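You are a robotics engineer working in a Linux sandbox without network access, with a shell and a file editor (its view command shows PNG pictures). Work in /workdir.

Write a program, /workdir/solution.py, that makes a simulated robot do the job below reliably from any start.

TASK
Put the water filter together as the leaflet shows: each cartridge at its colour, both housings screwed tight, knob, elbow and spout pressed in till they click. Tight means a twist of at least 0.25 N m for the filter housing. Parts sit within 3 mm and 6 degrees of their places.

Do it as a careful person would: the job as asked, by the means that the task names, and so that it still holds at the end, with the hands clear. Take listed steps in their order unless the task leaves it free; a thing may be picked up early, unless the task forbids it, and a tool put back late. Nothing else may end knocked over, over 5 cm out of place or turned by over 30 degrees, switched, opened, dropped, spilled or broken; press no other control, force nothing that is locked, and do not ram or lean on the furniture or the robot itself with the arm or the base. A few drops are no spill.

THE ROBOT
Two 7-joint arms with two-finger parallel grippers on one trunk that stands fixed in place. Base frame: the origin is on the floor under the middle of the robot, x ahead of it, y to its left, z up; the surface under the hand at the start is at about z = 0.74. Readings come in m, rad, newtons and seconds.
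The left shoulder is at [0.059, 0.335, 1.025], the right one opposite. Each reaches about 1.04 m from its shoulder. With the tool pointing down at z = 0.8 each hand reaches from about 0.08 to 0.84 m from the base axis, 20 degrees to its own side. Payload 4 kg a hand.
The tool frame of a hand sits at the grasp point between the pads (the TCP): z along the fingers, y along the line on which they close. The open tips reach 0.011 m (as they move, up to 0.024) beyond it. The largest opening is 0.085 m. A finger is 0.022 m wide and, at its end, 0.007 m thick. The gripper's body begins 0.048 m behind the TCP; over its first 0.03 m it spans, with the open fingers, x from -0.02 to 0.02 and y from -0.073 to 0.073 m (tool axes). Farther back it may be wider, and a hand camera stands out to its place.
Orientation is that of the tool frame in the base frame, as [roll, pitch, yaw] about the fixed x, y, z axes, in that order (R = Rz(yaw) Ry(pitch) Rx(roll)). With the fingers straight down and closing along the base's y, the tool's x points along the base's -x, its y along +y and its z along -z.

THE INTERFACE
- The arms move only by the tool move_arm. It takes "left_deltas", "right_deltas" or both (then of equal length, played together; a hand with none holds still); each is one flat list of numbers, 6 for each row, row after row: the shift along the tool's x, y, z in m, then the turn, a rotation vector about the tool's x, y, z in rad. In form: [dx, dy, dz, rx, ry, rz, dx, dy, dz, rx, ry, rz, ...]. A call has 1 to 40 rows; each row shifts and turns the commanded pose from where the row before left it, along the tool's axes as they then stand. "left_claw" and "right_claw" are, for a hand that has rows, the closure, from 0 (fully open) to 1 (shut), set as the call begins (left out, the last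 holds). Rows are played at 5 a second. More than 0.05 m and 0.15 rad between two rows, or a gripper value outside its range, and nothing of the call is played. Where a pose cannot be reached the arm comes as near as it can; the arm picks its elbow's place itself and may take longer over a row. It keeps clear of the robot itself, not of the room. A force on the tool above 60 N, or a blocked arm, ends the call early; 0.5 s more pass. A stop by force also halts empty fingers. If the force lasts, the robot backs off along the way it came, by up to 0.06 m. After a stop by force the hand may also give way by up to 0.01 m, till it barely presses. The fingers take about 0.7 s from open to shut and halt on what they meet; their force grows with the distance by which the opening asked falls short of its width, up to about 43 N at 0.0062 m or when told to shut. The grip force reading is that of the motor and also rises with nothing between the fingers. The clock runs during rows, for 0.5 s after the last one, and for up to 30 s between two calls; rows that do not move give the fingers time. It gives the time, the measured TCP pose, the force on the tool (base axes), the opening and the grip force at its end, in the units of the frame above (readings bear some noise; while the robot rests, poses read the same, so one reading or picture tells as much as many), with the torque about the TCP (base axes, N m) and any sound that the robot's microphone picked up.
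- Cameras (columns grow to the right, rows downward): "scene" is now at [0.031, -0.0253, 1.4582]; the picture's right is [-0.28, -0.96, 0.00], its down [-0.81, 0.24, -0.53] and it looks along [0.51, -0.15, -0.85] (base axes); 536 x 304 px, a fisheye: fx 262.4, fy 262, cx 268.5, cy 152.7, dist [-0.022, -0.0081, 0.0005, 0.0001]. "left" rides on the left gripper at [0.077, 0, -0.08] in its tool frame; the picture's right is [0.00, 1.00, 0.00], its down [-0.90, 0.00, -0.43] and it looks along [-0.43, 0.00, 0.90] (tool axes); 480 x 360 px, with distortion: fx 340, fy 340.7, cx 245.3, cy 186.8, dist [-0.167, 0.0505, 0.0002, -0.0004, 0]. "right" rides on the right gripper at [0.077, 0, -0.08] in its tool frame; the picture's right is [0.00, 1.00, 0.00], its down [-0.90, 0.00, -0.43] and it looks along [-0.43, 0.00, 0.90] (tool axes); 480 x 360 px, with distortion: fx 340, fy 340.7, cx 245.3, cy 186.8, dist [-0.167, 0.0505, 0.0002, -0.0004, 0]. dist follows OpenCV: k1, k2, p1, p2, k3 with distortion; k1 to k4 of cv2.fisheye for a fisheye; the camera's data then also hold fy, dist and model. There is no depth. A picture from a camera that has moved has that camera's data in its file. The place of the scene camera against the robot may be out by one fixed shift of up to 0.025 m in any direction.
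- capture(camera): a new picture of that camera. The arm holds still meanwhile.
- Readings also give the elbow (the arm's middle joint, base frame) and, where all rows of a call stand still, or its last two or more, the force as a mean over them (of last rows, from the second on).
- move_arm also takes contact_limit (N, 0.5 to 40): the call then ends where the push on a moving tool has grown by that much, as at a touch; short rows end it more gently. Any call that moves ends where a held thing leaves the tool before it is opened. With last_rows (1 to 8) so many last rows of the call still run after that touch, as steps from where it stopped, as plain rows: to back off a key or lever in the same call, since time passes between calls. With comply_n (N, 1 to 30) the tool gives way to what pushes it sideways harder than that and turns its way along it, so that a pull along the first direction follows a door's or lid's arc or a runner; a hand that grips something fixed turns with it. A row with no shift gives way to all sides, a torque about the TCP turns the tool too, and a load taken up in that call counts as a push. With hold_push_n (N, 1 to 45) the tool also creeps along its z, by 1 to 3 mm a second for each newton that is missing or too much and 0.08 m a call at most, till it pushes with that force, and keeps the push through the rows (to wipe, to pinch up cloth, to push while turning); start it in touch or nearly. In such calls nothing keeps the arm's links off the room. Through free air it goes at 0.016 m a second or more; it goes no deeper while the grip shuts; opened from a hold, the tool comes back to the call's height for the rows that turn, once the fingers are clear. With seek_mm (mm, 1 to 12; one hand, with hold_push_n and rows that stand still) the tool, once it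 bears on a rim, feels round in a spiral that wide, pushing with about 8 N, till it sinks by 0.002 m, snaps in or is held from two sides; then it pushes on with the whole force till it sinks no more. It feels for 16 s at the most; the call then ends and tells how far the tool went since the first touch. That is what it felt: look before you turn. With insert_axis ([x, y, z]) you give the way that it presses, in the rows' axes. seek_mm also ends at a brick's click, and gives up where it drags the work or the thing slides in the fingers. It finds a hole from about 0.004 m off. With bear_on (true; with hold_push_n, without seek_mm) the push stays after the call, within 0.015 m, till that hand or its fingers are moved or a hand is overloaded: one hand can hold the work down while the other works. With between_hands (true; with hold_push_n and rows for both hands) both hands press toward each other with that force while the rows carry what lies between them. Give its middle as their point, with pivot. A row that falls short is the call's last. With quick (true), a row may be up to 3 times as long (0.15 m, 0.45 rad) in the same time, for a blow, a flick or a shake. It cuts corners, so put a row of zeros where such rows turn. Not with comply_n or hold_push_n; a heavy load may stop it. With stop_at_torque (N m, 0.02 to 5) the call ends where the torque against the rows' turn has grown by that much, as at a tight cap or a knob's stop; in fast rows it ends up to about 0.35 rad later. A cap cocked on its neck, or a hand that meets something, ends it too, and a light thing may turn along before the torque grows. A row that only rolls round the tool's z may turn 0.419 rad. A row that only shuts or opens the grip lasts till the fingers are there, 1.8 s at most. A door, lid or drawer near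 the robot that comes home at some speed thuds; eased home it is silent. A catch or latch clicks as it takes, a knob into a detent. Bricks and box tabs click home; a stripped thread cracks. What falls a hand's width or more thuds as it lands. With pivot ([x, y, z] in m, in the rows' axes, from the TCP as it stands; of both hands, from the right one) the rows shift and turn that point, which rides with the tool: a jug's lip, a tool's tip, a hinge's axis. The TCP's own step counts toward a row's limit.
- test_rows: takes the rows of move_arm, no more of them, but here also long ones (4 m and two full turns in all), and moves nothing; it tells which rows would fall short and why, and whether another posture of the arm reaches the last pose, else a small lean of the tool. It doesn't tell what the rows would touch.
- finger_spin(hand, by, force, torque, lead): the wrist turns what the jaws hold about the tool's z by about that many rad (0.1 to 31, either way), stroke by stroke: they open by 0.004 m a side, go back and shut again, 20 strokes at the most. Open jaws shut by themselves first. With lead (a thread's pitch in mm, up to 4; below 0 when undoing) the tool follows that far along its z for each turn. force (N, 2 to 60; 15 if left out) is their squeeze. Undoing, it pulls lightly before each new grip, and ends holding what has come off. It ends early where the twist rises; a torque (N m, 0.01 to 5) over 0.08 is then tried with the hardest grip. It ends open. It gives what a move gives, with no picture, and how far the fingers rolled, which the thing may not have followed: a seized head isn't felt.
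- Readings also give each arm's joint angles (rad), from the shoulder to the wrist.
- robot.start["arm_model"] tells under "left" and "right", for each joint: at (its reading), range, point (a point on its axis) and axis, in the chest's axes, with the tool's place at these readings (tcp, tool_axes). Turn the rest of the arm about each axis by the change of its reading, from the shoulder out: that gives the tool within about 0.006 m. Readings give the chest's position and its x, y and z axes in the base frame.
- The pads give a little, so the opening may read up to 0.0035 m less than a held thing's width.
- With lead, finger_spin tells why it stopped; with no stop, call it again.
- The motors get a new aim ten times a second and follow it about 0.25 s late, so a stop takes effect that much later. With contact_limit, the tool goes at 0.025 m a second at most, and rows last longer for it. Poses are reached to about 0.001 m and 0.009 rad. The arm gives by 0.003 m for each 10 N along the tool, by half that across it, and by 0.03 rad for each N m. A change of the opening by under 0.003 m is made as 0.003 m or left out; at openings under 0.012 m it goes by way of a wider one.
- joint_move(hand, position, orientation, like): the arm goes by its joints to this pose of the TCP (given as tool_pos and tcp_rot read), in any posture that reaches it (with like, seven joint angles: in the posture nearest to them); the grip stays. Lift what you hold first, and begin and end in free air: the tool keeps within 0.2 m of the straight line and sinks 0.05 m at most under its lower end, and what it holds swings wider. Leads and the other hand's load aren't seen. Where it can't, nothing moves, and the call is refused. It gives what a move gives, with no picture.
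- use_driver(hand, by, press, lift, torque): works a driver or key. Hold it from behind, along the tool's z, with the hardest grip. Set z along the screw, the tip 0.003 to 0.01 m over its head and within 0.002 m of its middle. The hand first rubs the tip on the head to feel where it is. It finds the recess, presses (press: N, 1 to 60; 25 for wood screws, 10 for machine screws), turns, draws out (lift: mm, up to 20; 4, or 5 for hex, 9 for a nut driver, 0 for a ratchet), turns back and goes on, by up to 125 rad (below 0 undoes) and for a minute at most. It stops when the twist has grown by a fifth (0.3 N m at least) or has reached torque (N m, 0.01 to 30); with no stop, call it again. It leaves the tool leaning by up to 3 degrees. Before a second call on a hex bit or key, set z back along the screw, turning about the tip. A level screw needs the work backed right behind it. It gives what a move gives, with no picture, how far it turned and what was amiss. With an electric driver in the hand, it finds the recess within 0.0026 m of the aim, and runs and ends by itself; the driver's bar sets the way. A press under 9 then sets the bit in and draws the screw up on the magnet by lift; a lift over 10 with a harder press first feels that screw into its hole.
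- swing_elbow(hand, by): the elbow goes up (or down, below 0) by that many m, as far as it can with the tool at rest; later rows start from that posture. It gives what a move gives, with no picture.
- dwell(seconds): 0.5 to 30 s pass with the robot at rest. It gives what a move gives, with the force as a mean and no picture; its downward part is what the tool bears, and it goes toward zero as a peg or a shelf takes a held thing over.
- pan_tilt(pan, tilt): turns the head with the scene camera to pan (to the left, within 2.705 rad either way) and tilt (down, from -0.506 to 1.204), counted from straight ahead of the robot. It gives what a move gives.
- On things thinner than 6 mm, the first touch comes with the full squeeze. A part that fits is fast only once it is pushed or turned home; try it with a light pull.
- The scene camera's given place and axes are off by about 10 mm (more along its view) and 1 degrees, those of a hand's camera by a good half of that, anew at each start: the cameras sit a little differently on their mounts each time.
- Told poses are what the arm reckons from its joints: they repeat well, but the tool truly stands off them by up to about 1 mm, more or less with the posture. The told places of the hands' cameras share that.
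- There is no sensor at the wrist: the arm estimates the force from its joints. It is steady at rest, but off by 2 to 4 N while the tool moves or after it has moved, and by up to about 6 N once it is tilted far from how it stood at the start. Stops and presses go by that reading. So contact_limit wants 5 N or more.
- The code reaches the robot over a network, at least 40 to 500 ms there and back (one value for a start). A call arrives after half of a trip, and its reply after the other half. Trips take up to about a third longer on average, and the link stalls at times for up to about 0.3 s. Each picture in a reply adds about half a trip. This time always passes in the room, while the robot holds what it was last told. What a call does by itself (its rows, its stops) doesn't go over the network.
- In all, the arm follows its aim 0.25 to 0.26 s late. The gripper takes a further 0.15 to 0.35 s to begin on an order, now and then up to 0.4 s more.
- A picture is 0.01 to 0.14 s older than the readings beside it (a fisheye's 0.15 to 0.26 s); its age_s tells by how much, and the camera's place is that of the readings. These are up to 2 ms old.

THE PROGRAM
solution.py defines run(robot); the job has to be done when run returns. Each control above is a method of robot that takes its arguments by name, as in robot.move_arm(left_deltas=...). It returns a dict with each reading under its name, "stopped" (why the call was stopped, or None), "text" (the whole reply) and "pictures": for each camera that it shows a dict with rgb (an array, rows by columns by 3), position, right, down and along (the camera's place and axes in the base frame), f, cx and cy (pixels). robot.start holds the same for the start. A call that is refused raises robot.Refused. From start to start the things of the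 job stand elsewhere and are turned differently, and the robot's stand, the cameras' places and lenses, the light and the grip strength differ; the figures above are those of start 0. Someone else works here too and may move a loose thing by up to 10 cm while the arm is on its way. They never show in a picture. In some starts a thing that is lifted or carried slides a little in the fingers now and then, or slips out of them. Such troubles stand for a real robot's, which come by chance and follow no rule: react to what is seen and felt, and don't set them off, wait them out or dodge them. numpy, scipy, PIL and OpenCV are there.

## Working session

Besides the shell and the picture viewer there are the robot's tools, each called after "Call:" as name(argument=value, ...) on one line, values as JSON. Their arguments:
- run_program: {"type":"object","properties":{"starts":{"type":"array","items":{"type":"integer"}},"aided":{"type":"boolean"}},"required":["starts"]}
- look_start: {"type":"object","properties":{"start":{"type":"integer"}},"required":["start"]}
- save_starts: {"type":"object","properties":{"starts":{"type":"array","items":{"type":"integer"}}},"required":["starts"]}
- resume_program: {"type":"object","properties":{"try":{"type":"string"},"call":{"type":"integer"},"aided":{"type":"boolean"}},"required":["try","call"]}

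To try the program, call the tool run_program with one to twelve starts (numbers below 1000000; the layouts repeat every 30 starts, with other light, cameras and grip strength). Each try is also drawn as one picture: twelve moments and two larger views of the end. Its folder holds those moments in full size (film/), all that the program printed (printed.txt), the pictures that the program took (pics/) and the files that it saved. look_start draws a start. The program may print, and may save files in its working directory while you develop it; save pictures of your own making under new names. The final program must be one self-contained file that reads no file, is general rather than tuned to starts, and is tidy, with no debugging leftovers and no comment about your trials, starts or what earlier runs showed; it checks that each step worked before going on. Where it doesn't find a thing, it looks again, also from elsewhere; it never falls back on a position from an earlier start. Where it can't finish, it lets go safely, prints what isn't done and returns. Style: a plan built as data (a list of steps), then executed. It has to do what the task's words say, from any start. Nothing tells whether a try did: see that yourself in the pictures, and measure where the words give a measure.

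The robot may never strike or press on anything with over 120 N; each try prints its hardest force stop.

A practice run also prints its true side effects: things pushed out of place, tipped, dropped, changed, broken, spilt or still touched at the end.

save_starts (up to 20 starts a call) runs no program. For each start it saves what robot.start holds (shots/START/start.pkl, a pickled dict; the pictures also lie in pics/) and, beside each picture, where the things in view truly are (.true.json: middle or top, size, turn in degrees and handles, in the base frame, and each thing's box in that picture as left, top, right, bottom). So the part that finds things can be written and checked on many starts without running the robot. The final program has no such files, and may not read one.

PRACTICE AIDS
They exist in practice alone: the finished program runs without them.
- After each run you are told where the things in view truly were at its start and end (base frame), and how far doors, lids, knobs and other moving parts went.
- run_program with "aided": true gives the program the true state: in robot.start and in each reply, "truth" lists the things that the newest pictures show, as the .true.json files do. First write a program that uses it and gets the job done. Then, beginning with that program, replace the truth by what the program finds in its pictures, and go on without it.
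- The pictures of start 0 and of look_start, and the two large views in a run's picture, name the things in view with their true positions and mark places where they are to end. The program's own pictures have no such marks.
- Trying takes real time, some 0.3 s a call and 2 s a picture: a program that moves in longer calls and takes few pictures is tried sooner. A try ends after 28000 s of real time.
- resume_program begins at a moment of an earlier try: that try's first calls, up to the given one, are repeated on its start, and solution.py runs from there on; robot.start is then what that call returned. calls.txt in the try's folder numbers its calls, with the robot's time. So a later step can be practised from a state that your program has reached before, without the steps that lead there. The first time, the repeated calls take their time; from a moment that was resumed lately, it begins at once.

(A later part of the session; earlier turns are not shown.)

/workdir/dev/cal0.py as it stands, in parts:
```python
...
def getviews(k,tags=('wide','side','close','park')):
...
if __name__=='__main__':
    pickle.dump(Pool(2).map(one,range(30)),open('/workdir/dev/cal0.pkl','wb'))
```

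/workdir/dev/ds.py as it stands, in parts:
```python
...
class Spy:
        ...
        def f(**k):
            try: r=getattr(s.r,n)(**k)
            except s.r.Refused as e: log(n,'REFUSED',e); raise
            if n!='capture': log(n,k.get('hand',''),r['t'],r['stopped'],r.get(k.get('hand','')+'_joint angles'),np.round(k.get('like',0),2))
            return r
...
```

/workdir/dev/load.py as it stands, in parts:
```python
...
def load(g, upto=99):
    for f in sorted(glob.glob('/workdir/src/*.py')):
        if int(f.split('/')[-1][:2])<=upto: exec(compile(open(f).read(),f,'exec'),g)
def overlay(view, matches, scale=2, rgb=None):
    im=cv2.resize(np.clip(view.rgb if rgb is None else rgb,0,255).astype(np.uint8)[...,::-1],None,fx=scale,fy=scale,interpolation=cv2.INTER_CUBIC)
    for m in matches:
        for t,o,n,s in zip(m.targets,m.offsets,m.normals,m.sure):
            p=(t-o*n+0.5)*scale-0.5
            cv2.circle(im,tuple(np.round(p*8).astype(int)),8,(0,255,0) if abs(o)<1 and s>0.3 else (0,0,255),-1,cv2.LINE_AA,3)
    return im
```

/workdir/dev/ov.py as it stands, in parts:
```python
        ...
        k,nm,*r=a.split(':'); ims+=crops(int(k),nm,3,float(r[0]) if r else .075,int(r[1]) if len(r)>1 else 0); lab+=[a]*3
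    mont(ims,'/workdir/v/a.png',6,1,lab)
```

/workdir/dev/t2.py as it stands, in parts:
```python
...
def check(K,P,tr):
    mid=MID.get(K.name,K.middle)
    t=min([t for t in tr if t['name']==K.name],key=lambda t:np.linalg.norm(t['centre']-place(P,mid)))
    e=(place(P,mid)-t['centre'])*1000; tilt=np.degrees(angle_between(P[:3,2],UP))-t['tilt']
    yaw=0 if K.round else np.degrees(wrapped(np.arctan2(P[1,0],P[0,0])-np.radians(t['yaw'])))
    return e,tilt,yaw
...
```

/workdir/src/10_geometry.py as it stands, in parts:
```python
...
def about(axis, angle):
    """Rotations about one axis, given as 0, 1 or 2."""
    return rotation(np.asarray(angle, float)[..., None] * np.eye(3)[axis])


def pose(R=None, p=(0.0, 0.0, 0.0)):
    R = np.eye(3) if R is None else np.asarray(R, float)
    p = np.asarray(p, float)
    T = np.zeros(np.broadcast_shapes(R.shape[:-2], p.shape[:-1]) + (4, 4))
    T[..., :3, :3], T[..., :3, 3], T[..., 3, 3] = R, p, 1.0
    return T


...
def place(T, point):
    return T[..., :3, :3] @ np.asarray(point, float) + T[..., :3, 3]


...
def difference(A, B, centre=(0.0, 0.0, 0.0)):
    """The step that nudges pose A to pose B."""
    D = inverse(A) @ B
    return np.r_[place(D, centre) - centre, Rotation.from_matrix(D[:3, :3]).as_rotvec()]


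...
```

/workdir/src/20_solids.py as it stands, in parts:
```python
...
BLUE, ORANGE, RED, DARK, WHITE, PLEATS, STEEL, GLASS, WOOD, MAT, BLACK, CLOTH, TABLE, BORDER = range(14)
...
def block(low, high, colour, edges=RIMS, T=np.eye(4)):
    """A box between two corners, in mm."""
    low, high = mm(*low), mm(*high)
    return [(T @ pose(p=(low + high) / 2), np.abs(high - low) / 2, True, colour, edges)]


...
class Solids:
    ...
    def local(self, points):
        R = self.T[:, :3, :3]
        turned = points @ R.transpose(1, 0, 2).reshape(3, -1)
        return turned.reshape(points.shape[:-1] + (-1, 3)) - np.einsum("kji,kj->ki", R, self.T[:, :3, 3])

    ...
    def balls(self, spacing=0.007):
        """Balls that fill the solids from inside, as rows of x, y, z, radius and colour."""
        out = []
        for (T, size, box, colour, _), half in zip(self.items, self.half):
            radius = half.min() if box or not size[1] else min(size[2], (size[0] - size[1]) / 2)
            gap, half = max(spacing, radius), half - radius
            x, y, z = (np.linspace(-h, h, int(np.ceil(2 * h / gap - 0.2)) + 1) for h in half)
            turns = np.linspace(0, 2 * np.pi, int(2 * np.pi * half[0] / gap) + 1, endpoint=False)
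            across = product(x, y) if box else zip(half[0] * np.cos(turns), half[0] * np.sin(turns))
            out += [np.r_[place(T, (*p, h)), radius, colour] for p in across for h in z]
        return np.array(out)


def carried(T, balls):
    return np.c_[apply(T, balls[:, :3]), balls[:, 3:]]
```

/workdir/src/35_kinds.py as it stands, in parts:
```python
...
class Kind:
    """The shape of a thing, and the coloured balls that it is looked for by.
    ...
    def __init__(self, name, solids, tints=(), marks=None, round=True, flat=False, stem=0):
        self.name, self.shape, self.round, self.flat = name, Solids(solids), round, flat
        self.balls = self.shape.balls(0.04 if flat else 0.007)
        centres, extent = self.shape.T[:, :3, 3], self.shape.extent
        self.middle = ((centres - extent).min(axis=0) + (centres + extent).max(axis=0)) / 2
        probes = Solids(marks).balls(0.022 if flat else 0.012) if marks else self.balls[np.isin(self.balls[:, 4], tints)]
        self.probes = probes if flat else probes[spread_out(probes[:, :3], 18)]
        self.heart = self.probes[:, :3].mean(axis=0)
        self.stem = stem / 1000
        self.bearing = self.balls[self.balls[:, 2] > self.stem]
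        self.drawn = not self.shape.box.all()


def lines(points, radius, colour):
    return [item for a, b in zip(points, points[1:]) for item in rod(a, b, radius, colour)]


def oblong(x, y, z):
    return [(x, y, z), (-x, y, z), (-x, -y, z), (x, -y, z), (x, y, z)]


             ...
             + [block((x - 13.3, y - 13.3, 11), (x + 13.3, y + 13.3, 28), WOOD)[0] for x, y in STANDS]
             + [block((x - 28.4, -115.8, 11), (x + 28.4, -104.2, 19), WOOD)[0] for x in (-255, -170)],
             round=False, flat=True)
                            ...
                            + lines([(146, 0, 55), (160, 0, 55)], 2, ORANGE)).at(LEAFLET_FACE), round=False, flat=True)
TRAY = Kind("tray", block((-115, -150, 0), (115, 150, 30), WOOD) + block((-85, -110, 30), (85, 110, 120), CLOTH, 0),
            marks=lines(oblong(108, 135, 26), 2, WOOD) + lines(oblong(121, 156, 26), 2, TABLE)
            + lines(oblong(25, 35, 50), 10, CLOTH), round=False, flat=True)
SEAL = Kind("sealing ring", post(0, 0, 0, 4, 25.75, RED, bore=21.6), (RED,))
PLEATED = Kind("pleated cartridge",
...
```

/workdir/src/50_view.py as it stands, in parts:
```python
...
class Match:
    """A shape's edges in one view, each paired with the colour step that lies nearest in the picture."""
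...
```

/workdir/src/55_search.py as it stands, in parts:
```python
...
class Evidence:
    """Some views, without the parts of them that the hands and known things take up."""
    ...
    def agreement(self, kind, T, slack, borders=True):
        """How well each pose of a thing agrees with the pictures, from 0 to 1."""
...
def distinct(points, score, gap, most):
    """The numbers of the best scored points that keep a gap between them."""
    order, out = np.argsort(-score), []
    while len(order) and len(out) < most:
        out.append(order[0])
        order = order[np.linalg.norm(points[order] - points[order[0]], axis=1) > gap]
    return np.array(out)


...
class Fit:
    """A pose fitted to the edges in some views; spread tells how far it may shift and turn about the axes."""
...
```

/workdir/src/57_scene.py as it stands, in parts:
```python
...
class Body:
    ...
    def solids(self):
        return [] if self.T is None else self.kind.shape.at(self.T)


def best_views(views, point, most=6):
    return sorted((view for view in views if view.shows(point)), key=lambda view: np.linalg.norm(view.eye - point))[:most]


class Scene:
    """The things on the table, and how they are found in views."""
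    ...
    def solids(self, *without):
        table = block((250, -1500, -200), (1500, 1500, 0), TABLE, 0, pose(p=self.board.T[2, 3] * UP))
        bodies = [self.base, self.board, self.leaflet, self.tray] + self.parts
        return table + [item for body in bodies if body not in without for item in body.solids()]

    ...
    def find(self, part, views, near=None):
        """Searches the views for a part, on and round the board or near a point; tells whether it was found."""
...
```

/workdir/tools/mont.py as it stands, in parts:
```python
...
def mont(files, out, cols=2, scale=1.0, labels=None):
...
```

```bash
cd /workdir; sed -i 's/points.shape\[:-1\] + (-1, 3))/points.shape[:-1] + (len(R), 3))/' src/20_solids.py; sed -i 's/for x in (-255, -170)\],$/for x in (-255, -170)], (WOOD,),/' src/35_kinds.py; cd dev;  export OMP_NUM_THREADS=1 OPENBLAS_NUM_THREADS=1; time python3 t2.py 0 2 3 12 14 21 2>&1 | tail -40
```

```text
0 leaf 0.63 [0. 2. 0.] tray 0.69 [ 0.  0. -1.]  75 58 47 68 66 69 60 59 56 71 57 t 45
2 leaf 0.47 [ 0. -1.  3.] tray 0.55 [-38.  31. 322.]  69 59 54 70 68 78 54 59 66 72 64 t 43
     swan neck spout [ 0.7  0.1 -3. ] -0 0
3 leaf 0.56 [1. 0. 2.] tray 0.59 [-30.  15. 225.]  27 35 34 73 72 74 52 61 63 74 66 t 47
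     resin cartridge [-0.4 -1.8 -4.4] 18 0
12 leaf 0.57 [-2.  2.  3.] tray 0.62 [ 4. -1. -3.]  63 53 46 64 64 78 57 31 53 66 57 t 45
     swan neck spout [ 0.5 -3.3  1. ] -1 -3
14 leaf 0.48 [ 3.  2. 11.] tray 0.64 [-0. -1. -0.]  61 56 55 72 72 59 64 55 62 65 63 t 44
21 leaf 0.63 [  0.   2. -15.] tray 0.66 [ 3. -1. -1.]  72 69 59 73 71 76 63 64 64 68 63 t 45
     swan neck spout [ 0.7  1.2 -4.4] -0 0
real	2m16.536s
user	4m26.010s
sys	0m3.289s
```

```bash
cd /workdir/dev; cat > /tmp/d.py <<'E'
import sys,os; sys.path.insert(0,'/workdir/dev')
from t2 import *
import cProfile,pstats
d,cams,V,tr=getviews(3,('wide','side','close')); f=pickle.load(open('/workdir/data/fit3.pkl','rb'))
for h in cams: cams[h].correction=f['cor'][h]
sc=Scene(np.random.default_rng(0)); sc.base.T,sc.board.T,sc.leaflet.T=f['B'],f['D'],f['L']
t=[t for t in tr if 'tray' in t['name']][0]; R=pose(about(2,np.radians(t['yaw']+90)),[*t['centre'][:2],.74])
ev=Evidence(V,sc.board.solids()+sc.leaflet.solids()); print(ev.agreement(TRAY,np.array([R,f['Y']]),.0015))
for T in (R,f['Y']):
    F=Fit(TRAY,T,V,sc.solids(sc.tray),(0.02, 0.02, 1e-4, 1e-4, 1e-4, 0.2), (14, 10, 7, 5, 3, 2)); print(F.share,F.found,np.round(difference(R,F.T)*1000))
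p=sc.parts[0]; pr=cProfile.Profile(); pr.enable(); sc.find(p,V); sc.find(sc.parts[6],V); pr.disable(); print(p.rating,check(RESIN,p.T,tr))
pstats.Stats(pr).sort_stats('tottime').print_stats(10)
ims=[overlay(v,[Match(v,RESIN.shape,p.T,sc.solids(p),3),Match(v,TRAY.shape,R,sc.solids(p),3)],1) for v in best_views(V,p.middle)]
mont(ims,'/workdir/v/a.png',3,1)
E
export OMP_NUM_THREADS=1 OPENBLAS_NUM_THREADS=1; python3 /tmp/d.py 2>&1 | cut -c1-150 | grep -v '^$'
```

```text
[0.53381703 0.53817487]
0.3724685879939337 84.55036947462294 [ 2. -1. -0. -0. -0. -7.]
0.10146342288027774 22.524879879421658 [-32.  28.  -0.  -0.  -0. 296.]
0.24931266895142376 (array([ 1.19868053, -3.42564596, -7.41530073]), np.float64(19.46953317153705), 0)
         1299599 function calls in 8.416 seconds
   Ordered by: internal time
   List reduced from 242 to 10 due to restriction <10>
   ncalls  tottime  percall  cumtime  percall filename:lineno(function)
       38    3.161    0.083    4.114    0.108 /workdir/src/55_search.py:41(distinct)
    23464    1.363    0.000    1.363    0.000 {method 'reduce' of 'numpy.ufunc' objects}
     8432    0.705    0.000    0.831    0.000 /workdir/src/50_view.py:26(project)
      110    0.298    0.003    2.295    0.021 /workdir/src/55_search.py:10(probe)
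    16540    0.273    0.000    0.304    0.000 /workdir/src/10_geometry.py:35(apply)
     1171    0.241    0.000    0.594    0.001 /workdir/src/20_solids.py:77(cast)
      848    0.225    0.000    0.505    0.001 /workdir/src/20_solids.py:130(contour)
     5624    0.198    0.000    0.935    0.000 /workdir/src/50_view.py:121(project)
     4454    0.108    0.000    0.346    0.000 /workdir/src/50_view.py:51(inside)
```

View /workdir/v/a.png

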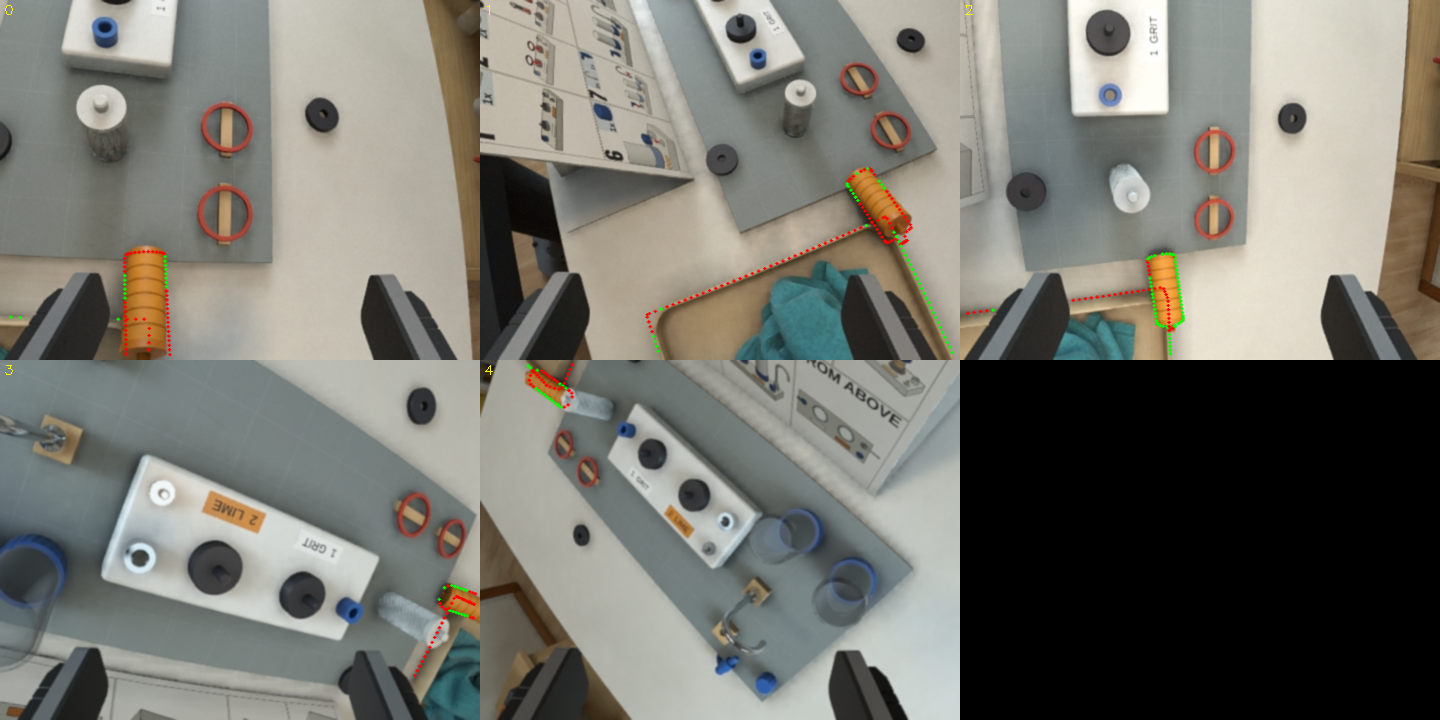

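```bash
cd /workdir; python3 - <<'E'
p='src/35_kinds.py'; s=open(p).read()
a=s.index('TRAY = Kind'); b=s.index('SEAL = Kind')
s=s[:a]+'''TRAY = Kind("tray", block((-107, -142, 0), (107, 142, 28), WOOD, 0) + block((-115, -150, 28), (115, 150, 29.5), WOOD)
            + block((-85, -110, 30), (85, 110, 120), CLOTH, 0),
            marks=lines(oblong(105, 135, 28), 1, WOOD) + lines(oblong(126, 161, 28), 1, TABLE)
            + lines(oblong(15, 15, 50), 10, CLOTH), round=False, flat=True)
'''+s[b:]
s=s.replace("        self.stem = stem / 1000\n","        self.stem = stem / 1000\n        self.balls = np.r_[self.balls, self.shape.rims()]\n")
open(p,'w').write(s)
p='src/20_solids.py'; s=open(p).read()
s=s.replace('''        return np.array(out)


def carried''','''        return np.array(out)

    def rims(self, radius=0.002):
        """Small balls in the corners of the thick cylinders, which the others leave empty."""
        out = [np.r_[place(T, (np.cos(a), np.sin(a), z) * (half - radius)), radius, colour]
               for (T, size, box, colour, _), half in zip(self.items, self.half)
               if not box and not size[1] and half.min() > 0.008 for z in (-1, 1) for a in np.arange(14) * np.pi / 7]
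        return np.reshape(out, (-1, 5))


def carried''')
open(p,'w').write(s)
p='src/55_search.py'; s=open(p).read()
s=s.replace("order, out = np.argsort(-score), []","order, out = np.argsort(-score)[:3000], []")
open(p,'w').write(s)
E
cd dev; export OMP_NUM_THREADS=1 OPENBLAS_NUM_THREADS=1; (python3 t2.py > /tmp/t2.log 2>&1 &); cat plib.py p2.py mock.py
```

```text
import os, pickle, time
START=int(os.getcwd().split('start')[-1]); VAR=START//30
LOG=open('log.txt','w')
def log(*a):
    print(*a,file=LOG,flush=True)
def tipz(w): return (11.2+np.sqrt(57.5**2-(37-(85.4-w*1000)/2)**2)-44)/1000
class P:
    def __init__(s,robot):
        s.r=robot; s.last=robot.start; s.cmd={h:s.meas(h) for h in('left','right')}
        ch=pose(np.array(robot.start['chest axes']).T,robot.start['chest position'])
        s.arm={h:Arm(robot.start['arm_model'][h],ch) for h in('left','right')}; s.n=0; s.S=np.eye(4)
    def meas(s,h): return pose(Rotation.from_euler('xyz',s.last[h+'_tcp_rot']).as_matrix(),s.last[h+'_tool_pos'])
    def call(s,name,h,note='',**k):
        s.n+=1
        r=getattr(s.r,name)(**k); s.last=r
        M=s.meas(h); p=(inverse(s.S)@M)[:3,3]*1000
        extra=[l for l in r['text'].split('\n') if not l.startswith(('left_','right_','t:','chest','head','truth'))]
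        ex={a:b for a,b in r.items() if a not in s.r.start and 'mean force' not in a and 'joints allow' not in a}
        log(f"[{s.n}] t={r['t']:.0f} {note or name}",*[f'{a}={b}' for a,b in k.items() if 'deltas' not in a and 'claw' not in a and a not in('position','orientation','like','hand')],np.round(p,1),'F',r[h+'_wrist_force'],'Mz',r[h+'_ft_torque'][2],'w',round(r[h+'_gripper_width']*1000,1),'g',r[h+'_gripper_force'],(r['stopped'] or '').replace('the force on the tool changed by as much as was asked','touch').split('; the commanded')[0],ex or '')
        if r['stopped'] or name!='move_arm' or 'hold_push_n' in k or 'out of reach' in r['text']: s.cmd[h]=M
        return r
    def rows(s,h,T,step=0.04,turn=0.14):
        A=s.cmd[h]; rv=Rotation.from_matrix(A[:3,:3].T@T[:3,:3]).as_rotvec(); d=T[:3,3]-A[:3,3]
        n=max(1,int(np.ceil(max(np.linalg.norm(d)/step,np.linalg.norm(rv)/turn))))
        return [float(v) for i in range(n) for v in np.r_[(A[:3,:3]@rotation(rv*i/n)).T@d/n,rv/n]]
    def go(s,h,T,step=0.03,still=0,w=None,note='',**k):
        if w is not None: k[h+'_claw']=float(np.clip(1-w/0.0852,0,1))
        rows=s.rows(h,T,step)+[0.]*6*still; s.cmd[h]=T
        return s.call('move_arm',h,note,**{h+'_deltas':rows},**k)
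    def grip(s,h,w,n=1): return s.go(h,s.cmd[h],w=w,still=n-1,note='grip')
    def up(s,h,d,**k): return s.go(h,shifted(s.cmd[h],d*UP),**k)
    def push(s,h,n,rows=8,**k): return s.call('move_arm',h,'push',**{h+'_deltas':[0.]*6*rows},hold_push_n=n,**k)
    def jm(s,h,T):
        a=s.arm[h]; q0=np.array(s.last[h+'_joint angles']); q=a.sketch(T)[0]
        c=[x for x in (a.solve(T,q),a.solve(T,a.flipped(q,4))) if x is not None]
        k=dict(like=[float(v) for v in min(c,key=lambda x:np.abs(x-q0).max())]) if c else {}
        s.call('joint_move',h,hand=h,position=[float(v) for v in T[:3,3]],orientation=[float(v) for v in Rotation.from_matrix(T[:3,:3]).as_euler('xyz')],**k)
    def shot(s,h,names=()):
        s.n+=1; r=s.r.capture(camera=h)
        for t in r.get('truth',[]):
            if any(n in t['name'] for n in names) and np.linalg.norm((t['centre']-s.meas(h)[:3,3])[:2])<0.05: log(f'[{s.n}]    truth',t['name'],np.round(place(inverse(s.S),t['centre'])*1000,1),'yaw',t.get('yaw'),'tilt',t.get('tilt'))
        return r
    def st(s,x,y,z,yaw,tilt=0,az=0):
        "tool pose; position in station frame (mm); yaw in base (deg): 0 = camera towards the robot"
        R=frame([0,0,-1],[-np.cos(np.radians(yaw)),-np.sin(np.radians(yaw)),0])
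        a=np.radians(az); R=rotation(np.radians(tilt)*np.array([np.sin(a),-np.cos(a),0]))@R
        return pose(R,place(s.S,mm(x,y,z)))
    def fine(s,h,T):
        s.go(h,T,still=1)
        for _ in range(2):
            M=s.meas(h); e=T[:3,3]-M[:3,3]
            if np.linalg.norm(e)<0.0003: break
            s.go(h,shifted(s.cmd[h],e),still=1,note='trim')
def run(robot):
    p=P(robot); p.S=pose(about(2,np.pi/2),[0.639,-0.06,0.74]); L,R='left','right'; V=VAR%6
    p.go(L,shifted(p.cmd[L],[-0.05,0.15,0.05]))
    for i,(rx,bx) in enumerate(((-170,45),(-255,-45))):
        tilt,ox,oy=[[(0,0,0),(0,1,0)],[(0,0,1),(0,0,-1)],[(0,2,0),(0,0,-2)],[(15,0,0),(15,1.5,0)],[(15,0,-1.5),(15,0,1.5)],[(25,0,0),(25,1.5,-1.5)]][V][i]
        log('RING',tilt,ox,oy)
        tz=24.6; y0=-110+22.3
        p.jm(R,p.st(rx,y0,150,-90)); p.grip(R,.022)
        p.fine(R,p.st(rx,y0,18.3+tz,-90))
        p.grip(R,0,4); G=inverse(p.meas(R))@p.S@pose(p=mm(rx,-110,21)); p.up(R,.11); p.shot(R,['sealing'])
        # ring pose: pivot on the held wall, far side down
        def goal(z,dy=0): return p.S@pose(p=mm(bx+ox,12+22.3+oy+dy,z))@pose(about(0,np.radians(tilt)))@pose(p=mm(0,-22.3,0))@inverse(G)
        dy=-2 if tilt else 0
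        p.go(R,goal(125)); p.fine(R,goal(72,dy)); p.shot(R,['sealing'])
        p.go(R,shifted(p.cmd[R],-0.0125*UP),step=.003,contact_limit=8)
        if tilt: p.go(R,shifted(p.cmd[R],p.S[:3,:3]@mm(0,3,0)),still=1)
        p.shot(R,['sealing']); p.grip(R,.012,4); p.shot(R,['sealing'])
        p.up(R,.07); p.shot(R,['sealing'])
    off=[0,1,1.5,2,3,4][V]; log('CART',off)
    p.go(R,p.st(-197,-1,170,-90),w=.06); p.fine(R,p.st(-197,-1,12+72,-90))
    p.grip(R,0,4); p.up(R,.10)
    p.go(R,p.st(45+off,12,184,-90)); p.fine(R,p.st(45+off,12,80+72,-90)); p.shot(R,['cartridge'])
    r=p.go(R,p.st(45+off,12,50+72,-90),step=.004,contact_limit=8); p.shot(R,['cartridge'])
    if place(inverse(p.S),r['right_tool_pos'])[2]>.135: p.push(R,12,seek_mm=6)
    p.push(R,30); p.shot(R,['cartridge','base'])
    p.grip(R,.05,4); p.up(R,.07); p.shot(R,['cartridge','base'])
    tz=tipz(.0415)*1000; log('DISC',off)
    p.go(R,p.st(-204,106,190,-90),w=.06); p.fine(R,p.st(-204,106,14+tz,-90))
    p.grip(R,0,4); p.up(R,.15); p.go(R,p.st(45,12,165+tz,-90))
    p.fine(R,p.st(45+off,12,155+tz,-90)); p.shot(R,['centring'])
    r=p.go(R,p.st(45+off,12,136+tz,-90),step=.003,contact_limit=8); p.shot(R,['centring'])
    if place(inverse(p.S),r['right_tool_pos'])[2]>.146+tz/1000: p.push(R,10,seek_mm=6)
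    p.push(R,20); p.grip(R,.055,4); p.up(R,.02); p.shot(R,['centring','cartridge'])
    p.go(R,p.st(-260,20,260,-90)); log('HOUSING',off)
    p.jm(L,p.st(175,65,200,90)); p.fine(L,p.st(175,65,12+95,90))
    p.grip(L,0,4); p.shot(L,['housing']); p.up(L,.142)
    p.fine(L,p.st(45+off,12,154+95,90)); p.shot(L,['housing'])
    r=p.go(L,p.st(45+off,12,40+95,90),step=.005,contact_limit=8); p.shot(L,['housing','centring'])
    if place(inverse(p.S),r['left_tool_pos'])[2]>.165:
        p.push(L,10,seek_mm=6); p.go(L,shifted(p.cmd[L],-0.1*UP),step=.005,contact_limit=8)
    p.push(L,8); p.shot(L,['housing','base'])
    if place(inverse(p.S),p.last['left_tool_pos'])[2]<.165:
      for i in range(3):
        r=p.call('finger_spin',L,hand=L,by=12,force=20,torque=0.5,lead=[2,3,4][V%3]); p.shot(L,['housing','base'])
        if 'twist' in r['text'] or 'tight' in r['text']: break
    p.grip(L,.085,4); p.up(L,.07); p.shot(L,['housing','base'])
    log('KNOB',off); tz=tipz(.026)*1000
    p.go(L,p.st(230,-60,200,90),w=.045); p.go(L,p.st(281,-124,90,90)); p.fine(L,p.st(281,-124,20+tz,90)); p.grip(L,0,4); p.up(L,.05); p.shot(L,['knob'])
    p.go(L,p.st(200,-110,130,90));p.go(L,p.st(105,-28,110+tz,180)); p.fine(L,p.st(105+off,-28,70+8+tz,180)); p.shot(L,['knob'])
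    p.go(L,p.st(105+off,-28,45+8+tz,180),step=.003,contact_limit=8); p.shot(L,['knob'])
    p.push(L,15,seek_mm=6); p.push(L,25); p.push(L,35); p.push(L,45); p.shot(L,['knob'])
    p.grip(L,.04,4); p.up(L,.13); p.shot(L,['knob'])
    log('SPOUT',off)
    T=p.st(185+8,-35,15+95+20,90); p.go(L,shifted(T,.07*UP),w=.03); p.fine(L,T); p.grip(L,0,4); p.shot(L,['spout']); p.up(L,.06); p.shot(L,['spout'])
    Rr=pose(about(1,np.radians(4.3)),mm(185,-35,14)); G=inverse(T)@p.S@Rr
    p.go(L,p.S@pose(p=mm(105,20,75))@inverse(G)); p.fine(L,p.S@pose(p=mm(105+off,20,64))@inverse(G)); p.shot(L,['spout'])
    p.go(L,shifted(p.cmd[L],-0.02*UP),step=.003,contact_limit=8); p.shot(L,['spout'])
    ax=[float(v) for v in -p.cmd[L][2,:3]]
    p.push(L,15,seek_mm=6,insert_axis=ax); p.push(L,25,insert_axis=ax); p.push(L,35,insert_axis=ax); p.push(L,45,insert_axis=ax); p.shot(L,['spout'])
    p.grip(L,.03,4); p.up(L,.08); p.shot(L,['spout'])
"""Kinematic stand-in for the robot, to dry-run programs."""
import pickle, numpy as np, sys, os
from scipy.spatial.transform import Rotation
class Mock:
    class Refused(Exception): pass
    def __init__(s,g,start):
        s.g=g; s.start=pickle.load(open(f'/workdir/shots/{start%30}/start.pkl','rb')); st=s.start
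        ch=g['pose'](np.transpose(st['chest axes']),st['chest position'])
        s.arm={h:g['Arm'](st['arm_model'][h],ch) for h in('left','right')}
        s.q={h:np.array(st[h+'_joint angles']) for h in s.arm}; s.w={h:.0852 for h in s.arm}; s.t=0; s.calls=0
        s.mount={h:g['inverse'](g['tool_pose'](st,h))@g['View'](None,st['pictures'][h]).told for h in s.arm}
    def reply(s,**k):
        s.calls+=1
        r=dict(t=round(s.t,1),stopped=None,text='',pictures={})
        for h in s.arm:
            T=s.arm[h].forward(s.q[h])[0]
            r.update({h+'_tool_pos':T[:3,3].tolist(),h+'_tcp_rot':Rotation.from_matrix(T[:3,:3]).as_euler('xyz').tolist(),h+'_joint angles':np.round(s.q[h],4).tolist(),h+'_gripper_width':s.w[h],h+'_wrist_force':[0,0,0],h+'_ft_torque':[0,0,0],h+'_gripper_force':0})
        r.update(k); return r
    def joint_move(s,hand,position,orientation,like):
        s.t+=1+np.abs(np.array(like)-s.q[hand]).max()/.37; s.q[hand]=np.array(like); return s.reply()
    def move_arm(s,**k):
        for h in s.arm:
            if h+'_claw' in k: s.w[h]=s.close(h,.0852*(1-k[h+'_claw'])); s.t+=1.5
            if h+'_deltas' in k:
                T=s.arm[h].forward(s.q[h])[0]; rows=np.reshape(k[h+'_deltas'],(-1,6)); s.t+=.8+.2*len(rows)
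                assert len(rows)<=40
                for r in rows:
                    assert np.linalg.norm(r[:3])<=.05 and np.linalg.norm(r[3:])<=.15
                    T=s.g['nudged'](T,r); q=s.arm[h].solve(T,s.q[h])
                    if q is None: print('MOCK: row out of reach',h); break
                    s.q[h]=q
        return s.reply()
    def close(s,h,w): return w
    def capture(s,camera):
        C=s.arm[camera].forward(s.q[camera])[0]@s.mount[camera]
        return dict(pictures={camera:dict(s.start['pictures'][camera],position=C[:3,3],right=C[:3,0],down=C[:3,1],along=C[:3,2])},stopped=None,text='')
if __name__=='__main__':
    for st in map(int,sys.argv[1:]):
        os.makedirs(f'/tmp/dry_start{st}',exist_ok=True); os.chdir(f'/tmp/dry_start{st}')
        g={}; exec(compile(open('/workdir/solution.py').read(),'/workdir/solution.py','exec'),g)
        m=Mock(g,st); g['run'](m); print(st,'t',round(m.t),'calls',m.calls)
```

```bash
cat /tmp/t2.log | tail -120; cd /workdir; ls; wc -l src/*.py dev/*.py; ps aux | grep python | head
```

```text
0 leaf 0.63 [0. 2. 0.] tray 0.72 [-0.  1. 13.]  76 58 47 68 67 70 59 59 66 70 56 t 35
data
dev
pics
runs
shots
solution.py
src
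start0
tools
v
     8 src/00_head.py
    95 src/10_geometry.py
   167 src/20_solids.py
    44 src/30_things.py
    85 src/35_kinds.py
    89 src/40_arm.py
   204 src/50_view.py
   147 src/55_search.py
   114 src/57_scene.py
   182 src/60_motion.py
    31 dev/cal0.py
    42 dev/dims.py
     8 dev/dry.py
    67 dev/ds.py
    16 dev/e1.py
    46 dev/e2.py
    35 dev/e3.py
    75 dev/geo.py
    43 dev/geo2.py
    12 dev/handchk.py
    36 dev/leaf.py
    13 dev/load.py
    41 dev/mock.py
    21 dev/ov.py
    40 dev/p1.py
    60 dev/p2.py
    54 dev/plib.py
     6 dev/show.py
    21 dev/t1.py
    25 dev/t2.py
     8 dev/tint.py
    42 dev/xlib.py
  1877 total
agent     4404  0.0  0.0   4320  2660 ?        S    17:57   0:00 grep python
```

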